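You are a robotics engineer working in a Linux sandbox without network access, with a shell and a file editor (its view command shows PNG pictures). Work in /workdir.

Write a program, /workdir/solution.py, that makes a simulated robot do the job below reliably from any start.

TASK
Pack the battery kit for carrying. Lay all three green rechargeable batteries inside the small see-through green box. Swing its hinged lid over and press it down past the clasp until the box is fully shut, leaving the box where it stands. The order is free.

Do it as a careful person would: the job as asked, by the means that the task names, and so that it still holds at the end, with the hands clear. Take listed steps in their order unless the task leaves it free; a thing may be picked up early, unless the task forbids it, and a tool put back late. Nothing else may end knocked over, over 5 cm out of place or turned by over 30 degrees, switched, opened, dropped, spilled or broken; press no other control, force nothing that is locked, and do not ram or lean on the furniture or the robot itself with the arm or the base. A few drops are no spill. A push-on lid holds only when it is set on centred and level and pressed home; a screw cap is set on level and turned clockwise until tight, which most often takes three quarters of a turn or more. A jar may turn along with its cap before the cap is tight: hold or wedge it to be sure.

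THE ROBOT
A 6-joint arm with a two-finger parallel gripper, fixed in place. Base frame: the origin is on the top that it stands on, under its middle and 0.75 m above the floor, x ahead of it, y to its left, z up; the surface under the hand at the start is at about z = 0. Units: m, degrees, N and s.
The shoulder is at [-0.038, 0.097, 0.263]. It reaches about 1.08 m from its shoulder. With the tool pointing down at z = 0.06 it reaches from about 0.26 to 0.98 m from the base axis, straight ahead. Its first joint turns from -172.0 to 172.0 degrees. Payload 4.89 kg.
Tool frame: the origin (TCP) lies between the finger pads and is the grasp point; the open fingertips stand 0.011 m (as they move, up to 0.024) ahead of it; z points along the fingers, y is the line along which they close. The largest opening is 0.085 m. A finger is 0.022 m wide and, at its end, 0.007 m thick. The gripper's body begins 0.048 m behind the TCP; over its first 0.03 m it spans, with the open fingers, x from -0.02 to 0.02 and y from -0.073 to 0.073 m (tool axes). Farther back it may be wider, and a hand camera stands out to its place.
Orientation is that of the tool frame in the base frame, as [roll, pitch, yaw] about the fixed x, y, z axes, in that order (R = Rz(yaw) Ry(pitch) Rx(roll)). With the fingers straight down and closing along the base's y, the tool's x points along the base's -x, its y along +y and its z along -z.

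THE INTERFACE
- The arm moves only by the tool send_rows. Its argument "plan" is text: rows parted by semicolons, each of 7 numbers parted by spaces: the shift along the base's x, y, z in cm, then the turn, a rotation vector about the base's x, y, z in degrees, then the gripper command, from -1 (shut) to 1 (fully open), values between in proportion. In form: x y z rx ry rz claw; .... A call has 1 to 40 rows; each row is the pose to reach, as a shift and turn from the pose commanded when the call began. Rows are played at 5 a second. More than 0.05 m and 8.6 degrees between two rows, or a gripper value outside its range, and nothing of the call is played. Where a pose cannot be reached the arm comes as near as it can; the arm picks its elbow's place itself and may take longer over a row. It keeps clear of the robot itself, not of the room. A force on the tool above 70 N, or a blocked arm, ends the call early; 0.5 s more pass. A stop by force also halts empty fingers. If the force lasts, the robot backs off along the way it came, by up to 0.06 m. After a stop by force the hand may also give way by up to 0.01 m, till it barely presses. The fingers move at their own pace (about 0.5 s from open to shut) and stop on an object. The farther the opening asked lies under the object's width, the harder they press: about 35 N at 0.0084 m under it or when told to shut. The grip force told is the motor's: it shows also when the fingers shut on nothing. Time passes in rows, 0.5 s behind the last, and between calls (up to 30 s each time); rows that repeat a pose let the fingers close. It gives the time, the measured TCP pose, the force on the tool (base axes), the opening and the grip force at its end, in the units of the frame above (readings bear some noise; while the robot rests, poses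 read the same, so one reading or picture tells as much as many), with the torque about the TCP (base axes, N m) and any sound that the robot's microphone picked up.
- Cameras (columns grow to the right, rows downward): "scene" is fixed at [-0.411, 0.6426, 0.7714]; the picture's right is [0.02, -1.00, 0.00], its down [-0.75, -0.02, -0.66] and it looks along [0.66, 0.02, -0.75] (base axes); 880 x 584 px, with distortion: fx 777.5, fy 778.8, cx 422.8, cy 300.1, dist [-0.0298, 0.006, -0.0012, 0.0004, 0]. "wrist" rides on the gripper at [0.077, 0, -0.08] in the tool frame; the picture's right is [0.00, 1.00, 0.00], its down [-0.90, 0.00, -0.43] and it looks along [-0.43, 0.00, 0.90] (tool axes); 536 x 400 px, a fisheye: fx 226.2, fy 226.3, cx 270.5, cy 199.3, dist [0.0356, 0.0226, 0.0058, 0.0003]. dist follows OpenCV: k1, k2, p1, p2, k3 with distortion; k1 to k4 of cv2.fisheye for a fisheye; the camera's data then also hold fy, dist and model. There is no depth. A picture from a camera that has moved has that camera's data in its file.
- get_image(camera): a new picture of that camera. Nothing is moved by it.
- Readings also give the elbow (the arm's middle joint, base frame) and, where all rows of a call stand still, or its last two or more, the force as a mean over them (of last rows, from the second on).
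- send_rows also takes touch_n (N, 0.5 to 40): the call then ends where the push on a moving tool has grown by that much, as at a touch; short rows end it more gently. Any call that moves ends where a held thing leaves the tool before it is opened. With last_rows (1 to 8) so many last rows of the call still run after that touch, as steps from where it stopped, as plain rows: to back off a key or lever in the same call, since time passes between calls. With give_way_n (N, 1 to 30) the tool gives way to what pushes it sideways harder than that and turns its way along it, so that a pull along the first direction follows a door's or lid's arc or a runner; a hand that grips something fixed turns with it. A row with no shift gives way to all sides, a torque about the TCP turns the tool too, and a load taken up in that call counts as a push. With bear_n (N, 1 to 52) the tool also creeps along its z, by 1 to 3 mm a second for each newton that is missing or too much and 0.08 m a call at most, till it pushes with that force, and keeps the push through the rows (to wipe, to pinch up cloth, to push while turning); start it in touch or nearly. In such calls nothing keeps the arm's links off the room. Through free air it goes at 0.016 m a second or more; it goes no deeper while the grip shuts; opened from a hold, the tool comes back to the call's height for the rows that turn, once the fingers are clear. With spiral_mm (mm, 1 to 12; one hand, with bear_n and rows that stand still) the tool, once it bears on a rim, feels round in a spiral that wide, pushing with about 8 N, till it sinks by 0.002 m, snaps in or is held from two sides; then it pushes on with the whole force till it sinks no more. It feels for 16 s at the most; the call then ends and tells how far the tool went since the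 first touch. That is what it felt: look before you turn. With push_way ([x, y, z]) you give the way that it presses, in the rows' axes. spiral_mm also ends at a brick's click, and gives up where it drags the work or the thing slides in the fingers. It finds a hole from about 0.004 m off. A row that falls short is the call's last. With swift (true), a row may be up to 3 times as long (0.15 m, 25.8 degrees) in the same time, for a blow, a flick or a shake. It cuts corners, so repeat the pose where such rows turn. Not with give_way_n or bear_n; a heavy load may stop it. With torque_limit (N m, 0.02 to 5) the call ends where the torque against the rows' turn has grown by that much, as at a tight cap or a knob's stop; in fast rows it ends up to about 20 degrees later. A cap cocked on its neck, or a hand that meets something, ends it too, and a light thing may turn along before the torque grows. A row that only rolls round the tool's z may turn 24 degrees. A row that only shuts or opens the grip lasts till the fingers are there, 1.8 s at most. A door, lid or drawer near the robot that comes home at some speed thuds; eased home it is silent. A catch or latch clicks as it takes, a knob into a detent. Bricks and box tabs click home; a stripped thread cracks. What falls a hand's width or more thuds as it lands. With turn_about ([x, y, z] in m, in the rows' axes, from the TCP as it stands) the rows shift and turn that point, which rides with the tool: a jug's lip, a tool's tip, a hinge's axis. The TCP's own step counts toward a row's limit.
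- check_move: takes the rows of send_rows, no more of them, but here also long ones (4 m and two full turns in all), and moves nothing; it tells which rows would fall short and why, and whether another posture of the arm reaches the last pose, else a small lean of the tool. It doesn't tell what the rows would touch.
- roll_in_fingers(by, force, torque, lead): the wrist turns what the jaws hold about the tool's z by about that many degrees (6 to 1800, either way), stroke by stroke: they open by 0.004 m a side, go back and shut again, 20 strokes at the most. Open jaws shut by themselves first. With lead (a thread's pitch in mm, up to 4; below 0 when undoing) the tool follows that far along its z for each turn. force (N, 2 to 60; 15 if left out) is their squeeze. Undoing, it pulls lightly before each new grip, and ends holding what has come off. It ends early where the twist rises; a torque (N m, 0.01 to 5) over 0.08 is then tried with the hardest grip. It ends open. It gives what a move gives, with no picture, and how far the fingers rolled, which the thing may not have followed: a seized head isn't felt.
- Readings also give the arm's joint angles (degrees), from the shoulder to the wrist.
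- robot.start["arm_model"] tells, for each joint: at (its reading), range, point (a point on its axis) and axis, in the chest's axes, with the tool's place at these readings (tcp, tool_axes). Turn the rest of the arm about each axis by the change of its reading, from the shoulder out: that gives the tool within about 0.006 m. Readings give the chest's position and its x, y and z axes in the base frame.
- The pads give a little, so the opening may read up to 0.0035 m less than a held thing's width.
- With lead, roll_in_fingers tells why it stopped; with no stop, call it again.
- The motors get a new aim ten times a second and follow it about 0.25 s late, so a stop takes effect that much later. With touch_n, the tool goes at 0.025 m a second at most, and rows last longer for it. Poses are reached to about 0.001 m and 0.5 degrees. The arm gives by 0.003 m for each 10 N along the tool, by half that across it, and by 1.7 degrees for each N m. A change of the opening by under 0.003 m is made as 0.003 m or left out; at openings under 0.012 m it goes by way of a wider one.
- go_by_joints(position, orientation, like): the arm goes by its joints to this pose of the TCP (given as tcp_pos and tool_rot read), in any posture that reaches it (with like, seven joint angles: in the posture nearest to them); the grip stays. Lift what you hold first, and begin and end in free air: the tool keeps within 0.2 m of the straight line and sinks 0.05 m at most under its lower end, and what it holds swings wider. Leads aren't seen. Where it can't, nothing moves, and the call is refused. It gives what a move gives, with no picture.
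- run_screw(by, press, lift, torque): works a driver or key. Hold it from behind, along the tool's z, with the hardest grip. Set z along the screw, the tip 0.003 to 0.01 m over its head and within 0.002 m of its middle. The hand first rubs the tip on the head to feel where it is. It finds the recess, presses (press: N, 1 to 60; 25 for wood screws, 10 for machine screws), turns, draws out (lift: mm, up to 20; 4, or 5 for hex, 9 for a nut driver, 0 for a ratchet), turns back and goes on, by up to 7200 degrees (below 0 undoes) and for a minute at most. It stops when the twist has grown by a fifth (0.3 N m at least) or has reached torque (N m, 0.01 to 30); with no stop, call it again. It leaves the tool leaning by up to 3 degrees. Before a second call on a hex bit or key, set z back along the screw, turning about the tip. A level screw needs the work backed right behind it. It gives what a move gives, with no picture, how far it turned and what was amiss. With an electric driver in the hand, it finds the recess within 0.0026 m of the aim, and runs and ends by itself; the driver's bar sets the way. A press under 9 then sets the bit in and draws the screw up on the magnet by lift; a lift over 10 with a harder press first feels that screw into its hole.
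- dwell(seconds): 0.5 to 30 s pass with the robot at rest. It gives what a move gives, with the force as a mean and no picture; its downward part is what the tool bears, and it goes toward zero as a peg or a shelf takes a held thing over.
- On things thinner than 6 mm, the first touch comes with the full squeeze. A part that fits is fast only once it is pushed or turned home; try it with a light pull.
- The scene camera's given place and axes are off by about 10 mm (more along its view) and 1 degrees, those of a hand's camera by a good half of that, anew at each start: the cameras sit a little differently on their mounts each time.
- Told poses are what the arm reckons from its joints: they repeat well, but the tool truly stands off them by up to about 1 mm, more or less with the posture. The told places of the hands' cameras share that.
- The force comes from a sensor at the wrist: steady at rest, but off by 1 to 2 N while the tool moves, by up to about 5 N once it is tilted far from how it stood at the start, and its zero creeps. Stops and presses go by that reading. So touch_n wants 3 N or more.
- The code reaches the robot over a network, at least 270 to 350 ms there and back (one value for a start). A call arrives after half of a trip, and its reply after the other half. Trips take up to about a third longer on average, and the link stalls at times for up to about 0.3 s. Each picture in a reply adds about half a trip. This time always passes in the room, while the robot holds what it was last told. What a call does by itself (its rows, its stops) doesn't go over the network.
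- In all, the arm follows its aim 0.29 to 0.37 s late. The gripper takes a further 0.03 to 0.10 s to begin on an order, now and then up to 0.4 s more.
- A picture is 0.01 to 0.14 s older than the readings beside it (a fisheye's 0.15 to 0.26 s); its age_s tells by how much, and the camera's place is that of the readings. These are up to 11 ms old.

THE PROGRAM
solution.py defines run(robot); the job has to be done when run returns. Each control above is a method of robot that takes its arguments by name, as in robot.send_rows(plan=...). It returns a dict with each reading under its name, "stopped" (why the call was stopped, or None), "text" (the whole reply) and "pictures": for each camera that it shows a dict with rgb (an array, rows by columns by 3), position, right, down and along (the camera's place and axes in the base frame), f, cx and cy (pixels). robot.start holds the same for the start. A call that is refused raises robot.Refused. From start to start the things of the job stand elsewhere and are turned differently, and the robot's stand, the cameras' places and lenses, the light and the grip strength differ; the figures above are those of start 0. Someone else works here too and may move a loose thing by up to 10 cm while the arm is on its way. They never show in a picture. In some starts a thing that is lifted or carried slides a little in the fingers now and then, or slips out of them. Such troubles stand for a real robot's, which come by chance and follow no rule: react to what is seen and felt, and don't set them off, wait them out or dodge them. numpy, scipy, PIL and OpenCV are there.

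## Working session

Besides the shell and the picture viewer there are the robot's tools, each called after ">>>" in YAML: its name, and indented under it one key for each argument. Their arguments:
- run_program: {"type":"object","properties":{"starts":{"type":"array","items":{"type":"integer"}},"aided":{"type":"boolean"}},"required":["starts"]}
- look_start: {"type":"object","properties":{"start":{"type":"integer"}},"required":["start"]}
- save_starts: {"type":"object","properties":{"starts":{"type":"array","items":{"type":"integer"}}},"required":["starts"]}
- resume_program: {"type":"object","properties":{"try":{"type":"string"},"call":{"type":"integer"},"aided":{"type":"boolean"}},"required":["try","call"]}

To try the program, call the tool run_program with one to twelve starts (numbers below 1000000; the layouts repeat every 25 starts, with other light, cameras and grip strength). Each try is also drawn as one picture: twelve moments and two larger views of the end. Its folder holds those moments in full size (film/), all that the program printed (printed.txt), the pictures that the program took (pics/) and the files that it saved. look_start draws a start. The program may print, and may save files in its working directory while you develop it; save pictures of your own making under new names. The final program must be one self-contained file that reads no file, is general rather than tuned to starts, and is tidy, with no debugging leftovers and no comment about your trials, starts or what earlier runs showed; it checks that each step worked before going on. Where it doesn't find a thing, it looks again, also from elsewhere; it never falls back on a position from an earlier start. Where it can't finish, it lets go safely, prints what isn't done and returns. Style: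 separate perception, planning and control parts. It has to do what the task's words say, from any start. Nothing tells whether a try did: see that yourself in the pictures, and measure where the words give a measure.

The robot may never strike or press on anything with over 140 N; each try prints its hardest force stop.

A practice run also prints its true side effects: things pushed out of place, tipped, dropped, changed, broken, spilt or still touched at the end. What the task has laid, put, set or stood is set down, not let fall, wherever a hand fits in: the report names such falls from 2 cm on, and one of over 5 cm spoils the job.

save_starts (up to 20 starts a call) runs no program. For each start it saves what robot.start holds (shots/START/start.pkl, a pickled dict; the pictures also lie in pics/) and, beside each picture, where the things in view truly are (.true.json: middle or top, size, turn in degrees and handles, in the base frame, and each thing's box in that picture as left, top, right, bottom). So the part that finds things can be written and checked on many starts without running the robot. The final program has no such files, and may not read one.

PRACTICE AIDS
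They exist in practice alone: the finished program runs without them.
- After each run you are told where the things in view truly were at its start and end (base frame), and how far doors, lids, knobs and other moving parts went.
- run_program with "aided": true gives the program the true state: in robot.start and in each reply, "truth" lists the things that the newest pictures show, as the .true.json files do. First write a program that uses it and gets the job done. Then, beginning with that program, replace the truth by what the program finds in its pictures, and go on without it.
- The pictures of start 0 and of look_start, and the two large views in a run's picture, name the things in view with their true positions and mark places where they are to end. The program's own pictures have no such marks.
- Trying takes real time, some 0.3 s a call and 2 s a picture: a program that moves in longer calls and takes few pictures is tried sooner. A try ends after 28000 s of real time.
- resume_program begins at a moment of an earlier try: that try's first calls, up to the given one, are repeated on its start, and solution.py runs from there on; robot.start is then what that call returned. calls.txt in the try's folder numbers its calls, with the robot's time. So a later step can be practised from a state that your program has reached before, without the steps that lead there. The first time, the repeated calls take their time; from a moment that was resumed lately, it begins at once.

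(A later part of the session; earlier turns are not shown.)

```bash
cd /workdir && ls && wc -l parts/*.py && cat runs/009_start127/printed.txt && cat runs/009_start127/log.txt | cut -c1-220 | head -150
```

```text
build.sh
dev
out
parts
pics
runs
shots
solution.py
start0
   18 parts/p0_head.py
  121 parts/p1_geometry.py
  418 parts/p2_perception.py
  287 parts/p3_planning.py
  119 parts/p4_control.py
  344 parts/p5_task.py
 1307 total
Trying again: a move fell short.
Backing out: a move fell short.
Trying again: a move fell short.
Backing out: a move fell short.
Trying again: a move fell short.
Backing out: a move fell short.
Trying again: a move fell short.
Backing out: a move fell short.
Trying again: a move fell short.
Backing out: a move fell short.
Trying again: a move fell short.
Backing out: a move fell short.
Trying again: a move fell short.
Backing out: a move fell short.
Trying again: a move fell short.
Backing out: a move fell short.
Done: the three batteries lie in the box, and its lid is shut.
   find_box -> Box(P(585.3,-369.1,0.0 h46 t0) lid115) (0.2s)
   find_batteries -> [P(622.4,-455.0,7.2 h78 t0) P(747.4,-255.6,7.2 h0 t0) P(188.0,-303.8,7.2 h-108 t0)] (0.3s)
   #2 pic 0 wrist P(602.5,-380.5,249.9 h148 t0) w0.0851
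   #4 pic 1 wrist P(545.5,-399.3,240.0 h-142 t0) w0.0851
   #6 pic 2 wrist P(602.0,-379.5,150.2 h148 t0) w0.0851
   #8 pic 3 wrist P(591.5,-340.2,179.5 h78 t0) w0.0851
   calibrate_mount -> [ 0.4 -2.8 -9.4 -4.3 10.3 -8.4] (1.0s)
   find_box -> Box(P(584.6,-371.9,0.0 h45 t0) lid115) (0.3s)
inspect_box t=15.7
   #10 pic 4 wrist P(523.2,-433.1,150.6 h45 t0) w0.0851
   track_box -> Box(P(584.6,-372.5,0.0 h45 t0) lid115) (0.0s)
   find_batteries -> [P(197.3,-313.3,7.2 h-114 t0) P(622.7,-453.4,7.2 h79 t0)] (0.3s)
   plan_berth -> [18.0 18.0] (0.0s)
fetch_battery t=19.8 inside []
survey t=19.8
   #12 pic 5 wrist P(568.0,-415.8,170.0 h144 t15) w0.0851
   find_batteries -> [P(622.3,-453.3,7.2 h78 t0) P(739.1,-260.8,7.2 h1 t0)] (0.2s)
   plan_grasp -> Grasp(P(618.3,-471.9,27.4 h78 t36) o24 c3.53) (0.6s)
pick_up t=25.1
   plan_grasp -> Grasp(P(618.3,-471.9,27.4 h78 t36) o24 c3.53) (0.6s)
   #14 pic 6 wrist P(599.0,-565.8,159.4 h78 t36) w0.0851
   find_batteries -> [P(622.0,-455.0,7.2 h79 t0) P(740.4,-261.4,7.2 h-5 t0) P(199.6,-314.9,7.2 h-111 t0)] (1.1s)
   plan_grasp -> Grasp(P(619.4,-468.8,27.4 h79 t36) o20 c3.39) (0.6s)
take t=31.5
      #18 rows t=43.5 P(619.1,-469.3,27.4 h79 t36) F[1.0, 0.7, 0.7] w0.0201  []
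set_aside t=48.4
   plan_resting_place -> [ 601.8 -563.5    7.2] (0.0s)
      #23 rows t=56.1 P(599.0,-578.4,27.5 h80 t36) F[1.3, 0.3, 1.4] w0.0141 stopped in row 16: the force on the tool changed by as much as was asked; the commanded pose now lies on the r []
      #25 rows t=60.2 P(589.8,-621.6,90.3 h79 t36) F[1.3, 1.1, 0.6] w0.0201  ['out of reach, approached as far as the arm can: row 7 (row 7: joint 3 at its end (1 is at the shoulder); short by 0.009 m and 0.0 degrees)']
!! set_aside: a move fell short
!! take: a move fell short
!! pick_up: a move fell short
!! fetch_battery: a move fell short
recover t=60.2
      #27 rows t=64.1 P(588.0,-622.7,93.7 h79 t36) F[1.1, 1.2, 0.5] w0.0201  ['out of reach, approached as far as the arm can: row 2 (row 2: joint 3 at its end (1 is at the shoulder); short by 0.025 m and 0.0 degrees)']
inspect_box t=64.1
      #28 rows t=65.7 P(587.0,-623.9,97.5 h79 t35) F[0.7, 1.0, 0.5] w0.0201  ['out of reach, approached as far as the arm can: row 2 (row 2: joint 3 at its end (1 is at the shoulder); short by 0.019 m and 0.0 degrees)']
!! inspect_box: a move fell short
recover t=65.7
      #30 rows t=69.5 P(584.2,-627.1,103.5 h80 t35) F[0.6, 1.2, -0.2] w0.0201  ['out of reach, approached as far as the arm can: row 2 (row 2: joint 3 at its end (1 is at the shoulder); short by 0.018 m and 0.0 degrees)'
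inspect_box t=69.5
      #31 rows t=71.0 P(583.3,-628.4,107.8 h80 t35) F[0.6, 1.1, 0.3] w0.0201  ['out of reach, approached as far as the arm can: row 2 (row 2: joint 3 at its end (1 is at the shoulder); short by 0.024 m and 0.0 degrees)']
!! inspect_box: a move fell short
recover t=71.0
      #33 rows t=74.9 P(582.0,-630.1,111.5 h80 t35) F[0.6, 1.1, -0.2] w0.0201  ['out of reach, approached as far as the arm can: row 2 (row 2: joint 3 at its end (1 is at the shoulder); short by 0.017 m and 0.0 degrees)'
inspect_box t=74.9
      #34 rows t=76.5 P(581.2,-631.5,115.2 h79 t35) F[1.1, 0.9, -0.1] w0.0201  ['out of reach, approached as far as the arm can: row 2 (row 2: joint 3 at its end (1 is at the shoulder); short by 0.02 m and 0.0 degrees)']
!! inspect_box: a move fell short
recover t=76.5
      #36 rows t=80.3 P(579.2,-633.2,119.4 h79 t35) F[0.7, 1.3, 0.1] w0.0201  ['out of reach, approached as far as the arm can: row 2 (row 2: joint 3 at its end (1 is at the shoulder); short by 0.023 m and 0.0 degrees)']
inspect_box t=80.3
      #37 rows t=81.8 P(578.2,-634.9,122.4 h79 t34) F[1.2, 1.3, -0.1] w0.0201  ['out of reach, approached as far as the arm can: row 2 (row 2: joint 3 at its end (1 is at the shoulder); short by 0.015 m and 0.0 degrees)'
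!! inspect_box: a move fell short
recover t=81.8
      #39 rows t=85.7 P(576.7,-635.9,125.5 h79 t34) F[1.1, 1.0, 0.0] w0.0201  ['out of reach, approached as far as the arm can: row 2 (row 2: joint 3 at its end (1 is at the shoulder); short by 0.019 m and 0.0 degrees)']
inspect_box t=85.7
      #40 rows t=87.2 P(575.2,-637.6,129.7 h79 t34) F[1.2, 0.9, 0.1] w0.0201  ['out of reach, approached as far as the arm can: row 2 (row 2: joint 3 at its end (1 is at the shoulder); short by 0.025 m and 0.0 degrees)']
!! inspect_box: a move fell short
recover t=87.2
      #42 rows t=91.0 P(574.1,-638.6,133.8 h79 t34) F[0.7, 1.1, 0.3] w0.0201  ['out of reach, approached as far as the arm can: row 2 (row 2: joint 3 at its end (1 is at the shoulder); short by 0.014 m and 0.0 degrees)']
inspect_box t=91.0
      #43 rows t=92.5 P(573.1,-640.0,137.4 h79 t34) F[1.2, 0.8, -0.3] w0.0201  ['out of reach, approached as far as the arm can: row 2 (row 2: joint 3 at its end (1 is at the shoulder); short by 0.015 m and 0.0 degrees)'
!! inspect_box: a move fell short
recover t=92.5
      #45 rows t=96.4 P(571.5,-641.7,140.8 h79 t34) F[0.9, 1.1, 0.0] w0.0201  ['out of reach, approached as far as the arm can: row 2 (row 2: joint 3 at its end (1 is at the shoulder); short by 0.023 m and 0.0 degrees)']
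inspect_box t=96.4
      #46 rows t=97.8 P(570.5,-642.9,144.4 h79 t34) F[0.5, 0.9, 0.1] w0.0201  ['out of reach, approached as far as the arm can: row 2 (row 2: joint 3 at its end (1 is at the shoulder); short by 0.008 m and 0.0 degrees)']
!! inspect_box: a move fell short
recover t=97.8
      #48 rows t=101.7 P(569.1,-643.8,147.8 h79 t33) F[0.7, 1.3, 0.2] w0.0201  ['out of reach, approached as far as the arm can: row 2 (row 2: joint 3 at its end (1 is at the shoulder); short by 0.015 m and 0.0 degrees)'
inspect_box t=101.7
   #50 pic 7 wrist P(523.6,-434.7,150.5 h45 t0) w0.0201
   track_box -> Box(P(584.9,-372.7,0.0 h45 t0) lid115) (0.0s)
   find_batteries -> [P(197.8,-314.2,7.2 h-110 t0) P(601.8,-561.7,7.2 h79 t0)] (0.3s)
   plan_berth -> [18.0 18.0] (0.0s)
fetch_battery t=105.0 inside []
survey t=105.0
   #52 pic 8 wrist P(552.8,-517.4,169.8 h137 t15) w0.0201
   find_batteries -> [P(601.7,-562.1,7.2 h78 t0) P(739.9,-260.2,7.2 h1 t0)] (0.8s)
   plan_grasp -> Grasp(P(601.7,-562.1,25.5 h78 t0) o24 c0.12) (0.0s)
pick_up t=110.3
   plan_grasp -> Grasp(P(601.7,-562.1,25.5 h78 t0) o24 c0.12) (0.0s)
   #54 pic 9 wrist P(601.3,-562.4,159.8 h78 t1) w0.0201
   find_batteries -> [P(602.1,-562.4,7.2 h78 t0)] (0.4s)
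   plan_grasp -> Grasp(P(602.1,-562.4,25.5 h78 t0) o24 c0.12) (0.0s)
take t=114.9
      #58 rows t=124.7 P(602.0,-562.4,25.3 h78 t0) F[0.2, -0.3, 0.7] w0.0247  []
inspect_box t=129.3
   #62 pic 10 wrist P(523.9,-434.6,150.2 h45 t0) w0.0141
   track_box -> Box(P(585.2,-372.5,0.0 h45 t0) lid115) (0.0s)
   find_batteries -> [P(197.8,-313.8,7.2 h-111 t0)] (0.3s)
lay_in_box t=131.6 inside []
   plan_berth -> [18.0 18.0] (0.0s)
   battery_in_hand -> P(0.7,0.3,18.0 h0 t2) (0.0s)
   #65 pic 11 wrist P(573.3,-358.0,65.1 h45 t2) w0.0141
   battery_in_hand -> P(0.7,0.3,18.0 h0 t2) (0.0s)
      #67 rows t=141.0 P(572.1,-360.6,30.3 h45 t3) F[0.4, 0.0, 0.2] w0.0141  []
      #68 rows t=142.6 P(572.6,-359.7,28.3 h45 t3) F[0.3, -0.2, 0.9] w0.0141 stopped in row 3: the force on the tool changed by as much as was asked; the commanded pose now lies on the ro []
inspect_box t=147.2
   #72 pic 12 wrist P(523.9,-434.2,150.4 h45 t0) w0.0175
   track_box -> Box(P(585.2,-372.5,0.0 h45 t0) lid115) (0.0s)
   find_batteries -> [P(198.7,-314.2,7.2 h-110 t0) P(571.4,-359.6,9.3 h44 t0)] (0.4s)
   plan_berth -> [-14.5 11.0] (0.0s)
fetch_battery t=149.1 inside [P(-0.6,18.9,9.2 h-1 t0)]
survey t=149.1
   #74 pic 13 wrist P(198.6,-320.8,169.1 h121 t0) w0.0175
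   find_batteries -> [P(199.8,-313.1,7.2 h-109 t0)] (0.0s)
   plan_grasp -> Grasp(P(199.8,-313.1,25.5 h71 t0) o24 c0.71) (0.1s)
pick_up t=153.5
   plan_grasp -> Grasp(P(199.8,-313.1,25.5 h71 t0) o24 c0.71) (0.1s)
   #76 pic 14 wrist P(200.0,-313.4,160.4 h71 t0) w0.0175
   find_batteries -> [P(200.3,-313.1,7.2 h-109 t0)] (0.3s)
   plan_grasp -> Grasp(P(201.6,-309.3,25.5 h71 t0) o24 c0.53) (0.0s)
take t=157.0
      #80 rows t=166.6 P(201.8,-309.6,25.6 h70 t0) F[0.2, 0.5, 0.2] w0.0247  []
inspect_box t=171.3
   #84 pic 15 wrist P(523.3,-434.3,149.8 h45 t0) w0.0141
   track_box -> Box(P(584.9,-372.7,0.0 h45 t0) lid115) (0.0s)
   find_batteries -> [P(571.2,-359.8,9.3 h45 t0)] (0.2s)
lay_in_box t=174.6 inside [P(-0.6,18.9,9.2 h0 t0)]
   plan_berth -> [-14.5 11.0] (0.0s)
   battery_in_hand -> P(-4.2,-0.3,18.4 h180 t2) (0.0s)
   #87 pic 16 wrist P(600.4,-378.8,64.9 h45 t2) w0.0141
   battery_in_hand -> P(-4.2,-0.3,18.4 h180 t2) (0.0s)
      #89 rows t=183.9 P(599.0,-379.7,30.3 h45 t2) F[0.2, -0.3, -0.2] w0.0141  []
      #91 rows t=189.2 P(580.5,-362.2,28.1 h45 t2) F[0.4, -0.3, 0.9] w0.0141 stopped in row 3: the force on the tool changed by as much as was asked; the commanded pose now lies on the ro []
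inspect_box t=193.7
   #95 pic 17 wrist P(523.8,-434.9,150.0 h45 t1) w0.0175
   track_box -> Box(P(585.2,-372.5,0.0 h45 t0) lid115) (0.0s)
   find_batteries -> [P(576.4,-365.2,9.3 h-136 t0) P(555.1,-344.5,9.3 h46 t0)] (0.2s)
   plan_berth -> [-19.5 -19.5] (0.0s)
fetch_battery t=195.6 inside [P(-1.1,11.4,9.2 h179 t0) P(-1.5,41.0,9.2 h1 t0)]
survey t=195.6
   #97 pic 18 wrist P(567.3,-415.3,170.2 h144 t15) w0.0175
   find_batteries -> [P(739.2,-261.0,7.2 h1 t0) P(554.1,-344.4,9.3 h45 t0) P(576.0,-365.7,9.3 h-133 t0)] (0.3s)
   plan_grasp -> Grasp(P(739.2,-261.0,25.5 h-179 t0) o24 c0.06) (0.0s)
pick_up t=200.9
   plan_grasp -> Grasp(P(739.2,-261.0,25.5 h-179 t0) o24 c0.06) (0.0s)
   #99 pic 19 wrist P(739.2,-260.3,160.1 h-179 t0) w0.0175
   find_batteries -> [P(740.0,-260.8,7.2 h-1 t0) P(577.2,-364.5,9.3 h-134 t0)] (0.2s)
   plan_grasp -> Grasp(P(740.0,-260.8,25.5 h179 t0) o24 c0.05) (0.0s)
take t=204.4
      #103 rows t=214.1 P(740.0,-260.6,25.5 h179 t0) F[0.2, -0.2, 0.7] w0.0247  []
inspect_box t=218.8
   #107 pic 20 wrist P(523.8,-434.3,149.9 h45 t0) w0.0141
   track_box -> Box(P(584.9,-372.7,0.0 h45 t0) lid115) (0.0s)
   find_batteries -> [P(576.3,-365.3,9.3 h-135 t0) P(555.0,-344.7,9.3 h44 t0)] (0.3s)
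lay_in_box t=223.7 inside [P(-0.8,11.3,9.2 h180 t0) P(-1.3,40.9,9.2 h-1 t0)]
   plan_berth -> [-19.5 -19.5] (0.0s)
   battery_in_hand -> P(0.5,-0.2,18.3 h180 t2) (0.0s)
```

```bash
cd /workdir && cat parts/p0_head.py parts/p1_geometry.py parts/p2_perception.py
```

```text
"""Pack three rechargeable batteries into the green box and shut its lid.

The parts, in order: geometry, perception, planning, control, task.
Lengths are in metres and angles in radians; places are in the robot's base frame.
"""
import itertools
from dataclasses import dataclass, replace
from functools import cached_property
from typing import Callable

import cv2
import numpy as np
from scipy.optimize import least_squares
from scipy.spatial.transform import Rotation

MM = 0.001
DEG = np.pi / 180
UP = np.array([0.0, 0.0, 1.0])


# ======================================================================================
# Geometry
# ======================================================================================

WORK_RADIUS = 1.2  # things farther from the base than this are not part of the job

# A battery's frame lies in its middle, with x along it towards the white end.
BATTERY_COUNT = 3
BATTERY_RADIUS = 7.25 * MM
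BATTERY_LENGTH = 50 * MM
SLEEVE = (-24.5 * MM, 6.8 * MM)  # the green part of the label, along x

# The box's frame lies on the table under its middle, with x from the hinge to the clasp.
BOX_HALF = np.array([36.5, 51.5]) * MM
BOX_INNER_HALF = np.array([32, 47.5]) * MM
BOX_CORNER = 6 * MM
BOX_TAPER = 1.5 * MM
BOX_FLOOR = 2 * MM
BOX_RIM = 22.5 * MM
LID_DEPTH = 8.5 * MM
LID_OPEN = 115 * DEG
HINGE = np.array([-36, 0, 22.5]) * MM


def turn(axis, angle):
    """The rotation matrix about the axis "x", "y" or "z" (a stack of them for many angles)."""
    return Rotation.from_rotvec(np.multiply.outer(angle, np.eye(3)["xyz".index(axis)])).as_matrix()


def wrap(angle):
    return (angle + np.pi) % (2 * np.pi) - np.pi


def unit(vector):
    return vector / np.linalg.norm(vector, axis=-1, keepdims=True)


def lattice(*ticks):
    """All combinations of the ticks, one to a row."""
    return np.stack(np.meshgrid(*ticks, indexing="ij"), -1).reshape(-1, len(ticks)).astype(float)


@dataclass(frozen=True, eq=False)
class Pose:
    origin: np.ndarray
    axes: np.ndarray

    @classmethod
    def level(cls, origin, heading):
        return cls(np.asarray(origin, float), turn("z", heading))

    @classmethod
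    def downward(cls, origin, heading):
        """A tool pose with the fingers straight down and the camera on the heading's side."""
        return cls(np.asarray(origin, float), turn("z", heading) @ np.diag([1.0, -1.0, -1.0]))

    @property
    def heading(self):
        return bearing(self.axes[:, 0])

    def world(self, points):
        return np.asarray(points) @ self.axes.T + self.origin

    def local(self, points):
        return (np.asarray(points) - self.origin) @ self.axes

    def moved(self, shift):
        return Pose(self.origin + shift, self.axes)

    def turned(self, axis, angle):
        """The pose turned about one of its own axes."""
        return Pose(self.origin, self.axes @ turn(axis, angle))

    def at_height(self, height):
        return self.moved((height - self.origin[2]) * UP)

    def backed_to(self, height):
        """A tool pose moved along its fingers' line to this height."""
        return self.moved(self.axes[:, 2] * (height - self.origin[2]) / self.axes[2, 2])

    def __matmul__(self, inner):
        return Pose(self.world(inner.origin), self.axes @ inner.axes)

    def relative(self, other):
        """The other pose as seen from this one."""
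        return Pose(self.local(other.origin), self.axes.T @ other.axes)


def level_distance(one, other):
    return np.linalg.norm((one - other)[..., :2], axis=-1)


def bearing(point):
    return np.arctan2(point[1], point[0])


def battery_axis(battery, inset=0.0):
    """Points along a battery's axis, ending that far inside its ends."""
    reach = BATTERY_LENGTH / 2 - inset
    return battery.world(lattice(np.linspace(-reach, reach, 15), 0, 0))


def swung(points, lid_angle):
    """Where points of the shut lid lie when it is open by this angle, in the box's frame."""
    return (np.asarray(points) - HINGE) @ turn("y", -lid_angle).T + HINGE


@dataclass(frozen=True, eq=False)
class Box:
    pose: Pose
    lid_angle: float = LID_OPEN

    def covers(self, point):
        """Whether the point lies over the box's floor."""
        return bool(np.all(np.abs(self.pose.local(point)[:2]) < BOX_INNER_HALF))

    def holds(self, battery):
        """Whether the whole battery lies within the walls."""
        return all(self.covers(point) for point in battery_axis(battery, 5 * MM))


# ======================================================================================
# Perception
# ======================================================================================

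class View:
    """A picture, its camera's geometry and its colour features."""

    def __init__(self, picture, mount=np.zeros(6)):
        self.rgb = np.asarray(picture["rgb"])
        self.focal = np.array([picture["f"], picture.get("fy", picture["f"])], float)
        self.centre = np.array([picture["cx"], picture["cy"]], float)
        self.distortion = np.asarray(picture.get("dist", np.zeros(5)), float)
        self.on_hand = picture.get("model") == "fisheye"
        axes = np.column_stack([picture[name] for name in ("right", "down", "along")])
        self.told = Pose(np.asarray(picture["position"], float), Rotation.from_matrix(axes).as_matrix())
        self.remount(mount)

    def remount(self, mount):
        """Correct the camera's told pose by a shift and a rotation vector in its own axes."""
        self.camera = self.told @ Pose(mount[:3], Rotation.from_rotvec(mount[3:]).as_matrix())

    def _lens(self, angle):
        """How far from the picture's centre, in focal lengths, a ray at this angle lands."""
        k = self.distortion
        if self.on_hand:
            s = angle * angle
            return angle * (1 + s * (k[0] + s * (k[1] + s * (k[2] + s * k[3]))))
        radius = np.tan(np.minimum(angle, 1.0))
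        s = radius * radius
        return radius * (1 + s * (k[0] + s * (k[1] + s * k[4])))

    def project(self, points):
        seen = self.camera.local(points)
        aside = np.hypot(seen[..., 0], seen[..., 1]) + 1e-12
        scale = self._lens(np.arctan2(aside, seen[..., 2])) / aside
        return seen[..., :2] * scale[..., None] * self.focal + self.centre

    def on_plane(self, pixels, height=0.0):
        """Where the pixels' rays meet a level plane (far away if they never do)."""
        offset = (pixels - self.centre) / self.focal
        radius = np.linalg.norm(offset, axis=-1, keepdims=True) + 1e-12
        angles = np.linspace(0, 1.5 if self.on_hand else 1.0, 600)
        angle = np.interp(radius, self._lens(angles), angles)
        rays = np.concatenate([offset * np.sin(angle) / radius, np.cos(angle)], -1) @ self.camera.axes.T
        return self.camera.origin + rays * (height - self.camera.origin[2]) / np.minimum(rays[..., 2:], -0.01)

    def vagueness(self, point):
        """How far an edge may seem to lie from its true place, at the distance of this point."""
        return (1.3 if self.on_hand else 2.2) * np.linalg.norm(point - self.camera.origin) / self.focal[0]

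    def sample(self, image, points):
        """The image's values at a two-dimensional array of points; NaN outside the picture."""
        pixels = self.project(points).astype(np.float32)
        return cv2.remap(image, pixels, None, cv2.INTER_LINEAR, borderValue=(np.nan,) * 4)

    def masked(self, image):
        """The image with NaN wherever the hand or the lens's edge may be in the way."""
        image = image.astype(np.float32)
        if self.on_hand:
            down, aside = np.indices(image.shape[:2]) - self.centre[::-1, None, None]
            image[np.hypot(down, aside) > 250] = np.nan
            image[down > 18 + 0.4 * np.maximum(np.abs(aside) - 60, 0)] = np.nan
        return image

    @cached_property
    def chroma(self):
        """log(G / R) and log(B / G), which shadows hardly change."""
        logs = np.log(cv2.GaussianBlur(self.rgb.astype(np.float32), (0, 0), 0.7) + 6)
        return logs[..., 1] - logs[..., 0], logs[..., 2] - logs[..., 1]

    @cached_property
    def raw_colours(self):
        """Greenness (near zero on wood and grey) and coolness (below zero on wood)."""
        green_red, blue_green = self.chroma
        not_blue, not_yellow = 0.15 - 2.5 * blue_green, 2 * (blue_green + 1.25)
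        greenness = np.minimum.reduce([green_red - 0.33 * blue_green, not_blue, not_yellow])
        return np.dstack([np.maximum(greenness, -0.15), green_red + blue_green])

    @cached_property
    def colours(self):
        return self.masked(self.raw_colours)

    @cached_property
    def leafy(self):
        """One where the picture shows a strong yellowish green, as neither box nor label has it."""
        return ((self.raw_colours[..., 0] > 0.45) & (self.raw_colours[..., 1] < -0.03)).astype(np.float32)

    @cached_property
    def wood(self):
        """One where the picture shows bare table, zero where it shows something else."""
        green_red, blue_green = self.chroma
        like_wood = (np.abs(green_red - 0.3 * blue_green) < 0.14) & (green_red + blue_green < -0.1)
        return self.masked(cv2.medianBlur(like_wood.astype(np.uint8), 5))


# ---- The hand camera's mount, from the table's grain -----------------------------------

def table_grain(view, grid):
    """The table's fine texture on a grid of its points, and where it is valid."""
    flat = view.sample(view.masked(np.log(view.rgb.mean(2) + 8)), grid)
    valid = np.isfinite(flat)
    flat = np.nan_to_num(flat)
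    grain = cv2.GaussianBlur(flat, (0, 0), 1.0) - cv2.GaussianBlur(flat, (0, 0), 3.5)
    grain /= np.sqrt(cv2.GaussianBlur(grain * grain, (0, 0), 4)) + 0.004
    return grain, cv2.erode(valid.astype(np.uint8), np.ones((9, 9)))


def match_patch(patch, area):
    """The patch's offset from the area's middle and a matrix that weighs its errors, or None."""
    fit = cv2.matchTemplate(area, patch, cv2.TM_CCOEFF_NORMED)
    _, best, _, (x, y) = cv2.minMaxLoc(fit)
    if best < 0.4 or min(x, y) == 0 or max(x, y) == len(fit) - 1:
        return None
    peak = fit[y - 1:y + 2, x - 1:x + 2]
    slope = np.array([peak[1, 2] - peak[1, 0], peak[2, 1] - peak[0, 1]]) / 2
    skew = (peak[0, 2] + peak[2, 0] - peak[0, 0] - peak[2, 2]) / 4
    bend = np.array([[2 * best - peak[1, 2] - peak[1, 0], skew], [skew, 2 * best - peak[2, 1] - peak[0, 1]]])
    sharpness, directions = np.linalg.eigh(bend)
    if sharpness[0] < 0.005:
        return None
    offset = np.array([x, y]) - len(fit) // 2 + np.linalg.solve(bend, slope)
    return offset, (directions * sharpness).T * best / 0.2


def match_grain(views, middle, reach):
    """For each pair of views: the pixels that show the same spots of table, with their weights."""
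    size, half = 400, 16
    ticks = (np.arange(size) - size / 2) * MM
    grid = np.dstack([*np.meshgrid(middle[0] + ticks, middle[1] + ticks), np.zeros((size, size))])
    grains = [(view, *table_grain(view, grid)) for view in views]
    wide, pairs = half + reach, []
    for (one, grain, valid), (other, other_grain, other_valid) in itertools.combinations(grains, 2):
        shared = cv2.erode(valid & other_valid, np.ones((2 * half, 2 * half)))
        spots = []
        for y, x in itertools.product(range(wide, size - wide, half), repeat=2):
            match = shared[y, x] and match_patch(grain[y - half:y + half + 1, x - half:x + half + 1],
                                                 other_grain[y - wide:y + wide + 1, x - wide:x + wide + 1])
            if match:
                spots.append((grid[y, x], grid[y, x] + np.append(match[0], 0) * MM, match[1]))
        if spots:
            here, there, weights = map(np.array, zip(*spots))
            pairs.append((one, other, one.project(here), other.project(there), weights))
    return pairs


def calibrate_mount(views, middle):
    """The correction of the hand camera's mount that makes the views agree on the table, or None."""
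    mount, likely = np.zeros(6), np.array([6 * MM] * 3 + [0.6 * DEG] * 3)
    height = np.mean([view.told.origin[2] for view in views])

    def misfits(trial):
        for view in views:
            view.remount(trial)
        scale = height / np.mean([view.camera.origin[2] for view in views]) / MM
        apart = [np.einsum("nij,nj->ni", weights, (one.on_plane(here) - other.on_plane(there))[:, :2])
                 for one, other, here, there, weights in pairs]
        return np.concatenate([scale * part.ravel() for part in apart] + [0.1 * trial / likely])

    for reach, tolerance in ((18, 1.0), (4, 0.4), (2, 0.3)):
        for view in views:
            view.remount(mount)
        pairs = match_grain(views, middle, reach)
        mount = least_squares(misfits, mount, loss="cauchy", f_scale=tolerance, x_scale=likely).x
    agreeing = np.sum(np.abs(misfits(mount)[:-6]) < 0.4) / 2
    return mount if agreeing > 60 and np.all(np.abs(mount) < 5 * likely) else None


# ---- Fitting outlines to pictures -------------------------------------------------------

@dataclass
class Probes:
    """Pairs of points in a thing's frame; the inner one should show more of the weighted colours."""
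    inner: np.ndarray
    outer: np.ndarray
    weights: np.ndarray

    def votes(self, view, origins, axes, colours=None):
        """A vote from -1 to 1 for each pose and probe; NaN where the probe is not seen."""
        points = np.vstack([self.inner, self.outer]) @ axes.transpose(0, 2, 1) + origins[:, None]
        inner, outer = np.split(view.sample(view.colours if colours is None else colours, points), 2, axis=1)
        return np.tanh(np.sum((inner - outer) * self.weights, -1))


@dataclass
class Fit:
    pose: Pose
    quality: float  # the mean vote of the probes that are seen
    seen: float  # the share of the probes that are seen

    @property
    def merit(self):
        return self.quality * self.seen / (self.seen + 0.2)


@dataclass
class Shape:
    """What is fitted: a thing that stands level, at some place and heading."""
    outline: Callable  # (eye, gap) -> the probes for a camera at that place of the thing's frame
    size: float  # from its middle to its ends
    possible: Callable = None  # (origins, axes) -> which of these poses it can have

    def best_of(self, views, pose, offsets, gap):
        """The best fit among some (x, y, heading) offsets from a pose."""
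        origins = pose.world(offsets * [1, 1, 0])
        axes = pose.axes @ turn("z", offsets[:, 2])
        votes = np.hstack([
            self.outline(pose.local(view.camera.origin), max(gap, view.vagueness(pose.origin)))
            .votes(view, origins, axes) for view in views])
        seen = np.isfinite(votes)
        sums = np.nansum(votes, 1)
        if self.possible:
            sums = np.where(self.possible(origins, axes), sums, -votes.shape[1])
        best = np.argmax(sums / (seen.sum(1) + 0.2 * votes.shape[1]))
        return Fit(Pose(origins[best], axes[best]), sums[best] / max(seen[best].sum(), 1), seen[best].mean())

    def refine(self, views, pose, step):
        """Home in on the best pose nearby, in ever smaller steps."""
        offsets = lattice(*[np.arange(-2, 3)] * 3) * [1, 1, 1 / self.size]
        while True:
            fit = self.best_of(views, pose, offsets * step, 1.5 * step)
            if step < 0.4 * MM:
                return fit
            pose, step = fit.pose, step / 2

    def search(self, views, pivot, offsets, step):
        """Try all headings round a pivot, with these offsets each, and refine the three best peaks."""
        rough = [self.best_of(views, Pose.level(pivot, heading), offsets, 1.5 * step)
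                 for heading in np.arange(0, 360, 15) * DEG]
        peaks = [fit for index, fit in enumerate(rough)
                 if fit.merit >= max(rough[index - 1].merit, rough[(index + 1) % len(rough)].merit)]
        peaks.sort(key=lambda fit: -fit.merit)
        return max((self.refine(views, fit.pose, step / 2) for fit in peaks[:3]), key=lambda fit: fit.merit)


# ---- Batteries --------------------------------------------------------------------------

def battery_skin(eye, along, aside):
    """Points on the side of a battery that faces the eye, given along and across its axis."""
    facing = unit(eye * [0, 1, 1])
    spots = lattice(along, aside)
    rise = np.sqrt(np.maximum(BATTERY_RADIUS ** 2 - spots[:, 1:] ** 2, 0))
    return spots[:, :1] * [1, 0, 0] + spots[:, 1:] * np.cross(facing, [1, 0, 0]) + rise * facing


def battery_outline(eye, gap, with_sides=True):
    """Probes across the edges of a battery's label."""
    gap = min(gap, 3 * MM)
    sides, band = np.array([-1, 1]), np.linspace(-4, 4, 5) * MM
    within, beyond = sides * (BATTERY_RADIUS - gap), sides * (BATTERY_RADIUS + gap)
    sleeve = np.linspace(SLEEVE[0] + 3 * MM, SLEEVE[1] - 3 * MM, 6)
    label = np.array([-20, -12, -4, 12, 15, 18, 21]) * MM
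    green, cool = (3.0, 0.0), (0.0, 3.5)
    groups = [((SLEEVE - sides * gap, band), (SLEEVE + sides * gap, band), green),
              ((12 * MM, band), (8.3 * MM, band), cool)]  # the white end against the orange ring
    if with_sides:
        groups += [((sleeve, within), (sleeve, beyond), green),
                   ((label, within), (label, beyond), cool),
                   ((-31 * MM, band), (16 * MM, band), green)]  # the white end is the least green
    inner = [battery_skin(eye, *group[0]) for group in groups]
    outer = [battery_skin(eye, *group[1]) for group in groups]
    weights = np.repeat([group[2] for group in groups], [len(part) for part in inner], axis=0)
    return Probes(np.vstack(inner), np.vstack(outer), weights)


def has_label_colours(view, battery):
    """Whether a bluish green sleeve and a white end show at this pose, with no leaves around."""
    def mean_of(image, along, aside):
        skin = battery_skin(battery.local(view.camera.origin), np.multiply(along, MM), np.multiply(aside, MM))
        return np.nan_to_num(view.sample(image, battery.world(skin)[None])[0]).mean(0)

    sleeve = mean_of(view.raw_colours, range(-22, 5, 3), range(-3, 4))
    end = mean_of(view.raw_colours, range(12, 23, 2), range(-3, 4))
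    leaves = mean_of(view.leafy, range(-40, 41, 4), [-24, -20, -16, -12, 12, 16, 20, 24])
    return sleeve[0] > 0.25 and sleeve[1] > -0.07 and end[0] < 0.5 * sleeve[0] and end[1] > -0.3 and leaves < 0.06


def battery_shape(box):
    """A battery that may lie in the box or beside it, but not through its walls."""
    def possible(origins, axes):
        along = np.linspace(-1, 1, 5)[:, None] * (BATTERY_LENGTH / 2 - BATTERY_RADIUS)
        places = np.abs(box.pose.local(origins[:, None] + along * axes[:, None, :, 0])[..., :2])
        room = BATTERY_RADIUS - 2 * MM
        return np.all(places < BOX_INNER_HALF - room, (1, 2)) | np.all(np.any(places > BOX_HALF + room / 2, 2), 1)

    return Shape(battery_outline, BATTERY_LENGTH / 2, possible if box else None)


def find_batteries(view, box=None):
    """The poses of the batteries that a view shows, the clearest first."""
    greenness, coolness = view.colours[..., 0], view.colours[..., 1]
    strength = cv2.GaussianBlur(((greenness > (0.5 if view.on_hand else 0.4)) & (coolness > -0.03)).astype(np.float32), (0, 0), 1.5)
    rows, columns = np.nonzero(strength > 0.35)
    order = np.argsort(-strength[rows, columns])
    seeds = view.on_plane(np.column_stack([columns, rows])[order], 1.5 * BATTERY_RADIUS)
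    seeds = seeds[np.linalg.norm(seeds, axis=1) < WORK_RADIUS]
    offsets = lattice(np.arange(-3, 22, 3), np.arange(-6, 7, 2), 0) * MM
    found = []
    for _ in range(40):
        if not len(seeds):
            break
        inside = box is not None and box.covers(seeds[0])
        pivot = np.append(seeds[0, :2], BATTERY_RADIUS + (BOX_FLOOR if inside else 0))
        fit = battery_shape(box).search([view], pivot, offsets, 2.5 * MM)
        used = np.linalg.norm(seeds - seeds[0], axis=1) < 9 * MM
        if fit.quality > (0.35 if inside else 0.45) and fit.seen > 0.6 and has_label_colours(view, fit.pose):
            found.append(fit)
            used |= np.all(np.abs(fit.pose.local(seeds)[:, :2]) < [30 * MM, 9 * MM], axis=1)
        seeds = seeds[~used]
    return distinct([fit.pose for fit in sorted(found, key=lambda fit: -fit.quality)])


def distinct(batteries):
    """The batteries without those that overlap an earlier one."""
    kept = []
    for battery in batteries:
        axis = battery_axis(battery, BATTERY_RADIUS)[:, None]
        if all(level_distance(axis, battery_axis(other, BATTERY_RADIUS)).min() > 1.4 * BATTERY_RADIUS for other in kept):
            kept.append(battery)
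    return kept


def battery_in_hand(view, tool, expected):
    """The held battery, which may have slid or swung between the pads, or None; in the tool's frame."""
    slides, swings = lattice(np.arange(-24, 24.1, 0.5) * MM, np.arange(-60, 61, 2) * DEG).T
    axes = turn("y", swings) @ expected.axes
    origins = expected.origin + axes[:, :, 0] * slides[:, None]
    probes = battery_outline((tool @ expected).local(view.camera.origin), 1.2 * MM, with_sides=False)
    votes = np.nan_to_num(probes.votes(view, tool.world(origins), tool.axes @ axes, view.raw_colours)).mean(1)
    best = np.argmax(votes - 0.1 * np.abs(swings))
    return Pose(origins[best], axes[best]) if votes[best] > 0.45 else None


# ---- The box ----------------------------------------------------------------------------

def tray_corners(rim, base):
    """The corners of a tray with the box's rounded footprint, given the heights of its rim and base."""
    angles = np.linspace(0, np.pi / 2, 3)
    arc = BOX_HALF - BOX_CORNER + BOX_CORNER * np.column_stack([np.cos(angles), np.sin(angles)])
    rings = [(lattice([-1, 1], [-1, 1])[:, None] * (arc - inset)).reshape(-1, 2) for inset in (0, BOX_TAPER)]
    return np.vstack([np.column_stack([ring, np.full(len(ring), height)]) for ring, height in zip(rings, (rim, base))])


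def box_shape(lid_angle):
    """The box with its lid at this angle, probed across its silhouette."""
    solids = (tray_corners(BOX_RIM, 0), swung(tray_corners(BOX_RIM, BOX_RIM + LID_DEPTH), lid_angle))

    def outline(eye, gap):
        side = unit(np.cross(eye, [0.3, 1.0, 0.0]))
        screen = np.column_stack([side, np.cross(unit(eye), side)])
        flatten = lambda points: ((points - eye) @ screen / ((eye - points) @ unit(eye))[:, None]).astype(np.float32)
        hulls = [solid[cv2.convexHull(flatten(solid), returnPoints=False).ravel()] for solid in solids]
        inner, outer = [], []
        for hull, other in zip(hulls, hulls[::-1]):
            closed = np.vstack([hull, hull[:1]])
            edges = np.diff(closed, axis=0)
            run = np.append(0, np.cumsum(np.linalg.norm(np.cross(edges, unit(eye)), axis=1)))
            stops = np.arange(0, run[-1], max(gap, 4 * MM))
            points = np.column_stack([np.interp(stops, run, axis) for axis in closed.T])
            outward = unit(np.cross(edges[np.searchsorted(run, stops, "right") - 1], points - eye))
            outward *= np.sign(np.sum(outward * (points - hull.mean(0)), axis=1, keepdims=True))
            cover = flatten(other)
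            free = np.array([cv2.pointPolygonTest(cover, spot, False) < 0
                             for spot in flatten(points + gap * outward).tolist()])
            inner.append((points - gap * outward)[free])
            outer.append((points + gap * outward)[free])
        return Probes(np.vstack(inner), np.vstack(outer), np.array([6.0, 0.0]))

    return Shape(outline, BOX_HALF[1])


def green_patches(view):
    """The middles of the see-through green patches that are about as large as the box."""
    greenness = cv2.GaussianBlur(view.raw_colours[..., 0], (0, 0), 1.5)
    backdrop = cv2.morphologyEx(greenness, cv2.MORPH_OPEN, np.ones((15, 15)))
    tinted = np.isfinite(view.colours[..., 0]) & (greenness > np.median(backdrop) + 0.13)
    count, labels = cv2.connectedComponents(cv2.morphologyEx(tinted.astype(np.uint8), cv2.MORPH_CLOSE, np.ones((5, 5))))
    sizes = np.bincount(labels.ravel())
    middles = []
    for label in sorted(range(1, count), key=lambda label: -sizes[label])[:6]:
        pixels = np.column_stack(np.nonzero(labels == label)[::-1])
        rim = view.on_plane(cv2.convexHull(pixels.astype(np.int32))[:, 0], BOX_RIM)
        middle = view.on_plane(pixels.mean(0), BOX_RIM) * [1, 1, 0]
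        sized = 0.002 < cv2.contourArea(rim[:, :2].astype(np.float32)) < 0.08
        if sized and np.linalg.norm(middle) < WORK_RADIUS and view.leafy[labels == label].mean() < 0.1:
            middles.append(middle)
    return middles


def find_box(views, lid_angle=LID_OPEN):
    """The box, wherever the first view shows it, fitted to all the views; or None."""
    offsets = lattice(np.arange(-40, 81, 8), np.arange(-48, 49, 8), 0) * MM
    fits = [box_shape(lid_angle).search(views, middle, offsets, 6 * MM) for middle in green_patches(views[0])]
    best = max(fits, key=lambda fit: fit.merit, default=None)
    return Box(best.pose, lid_angle) if best and best.quality > 0.55 and best.seen > 0.3 else None


def track_box(view, box):
    """The box, if it still stands about where it stood, with its lid's angle checked; or None."""
    def fit_with(angle):
        return box_shape(angle).refine([view], box.pose, 3 * MM)

    angle, fit = box.lid_angle, fit_with(box.lid_angle)
    if fit.quality < 0.62:
        trials = [(other, fit_with(other)) for other in np.arange(0, LID_OPEN + DEG, 5 * DEG)]
        other, other_fit = max(trials, key=lambda trial: trial[1].merit)
        if other_fit.quality > fit.quality + 0.1:
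            angle, fit = other, other_fit
    return Box(fit.pose, angle) if fit.quality > 0.55 and fit.seen > 0.3 else None


# ---- Free space -------------------------------------------------------------------------

def crowding(views, points):
    """For each point: 0 if some view sees bare table through it, 1 if none does, 0.5 if none shows it."""
    wood = np.array([view.sample(view.wood, points[None])[0] for view in views])
    return 1 - np.nan_to_num(np.fmax.reduce(wood), nan=0.5)
```

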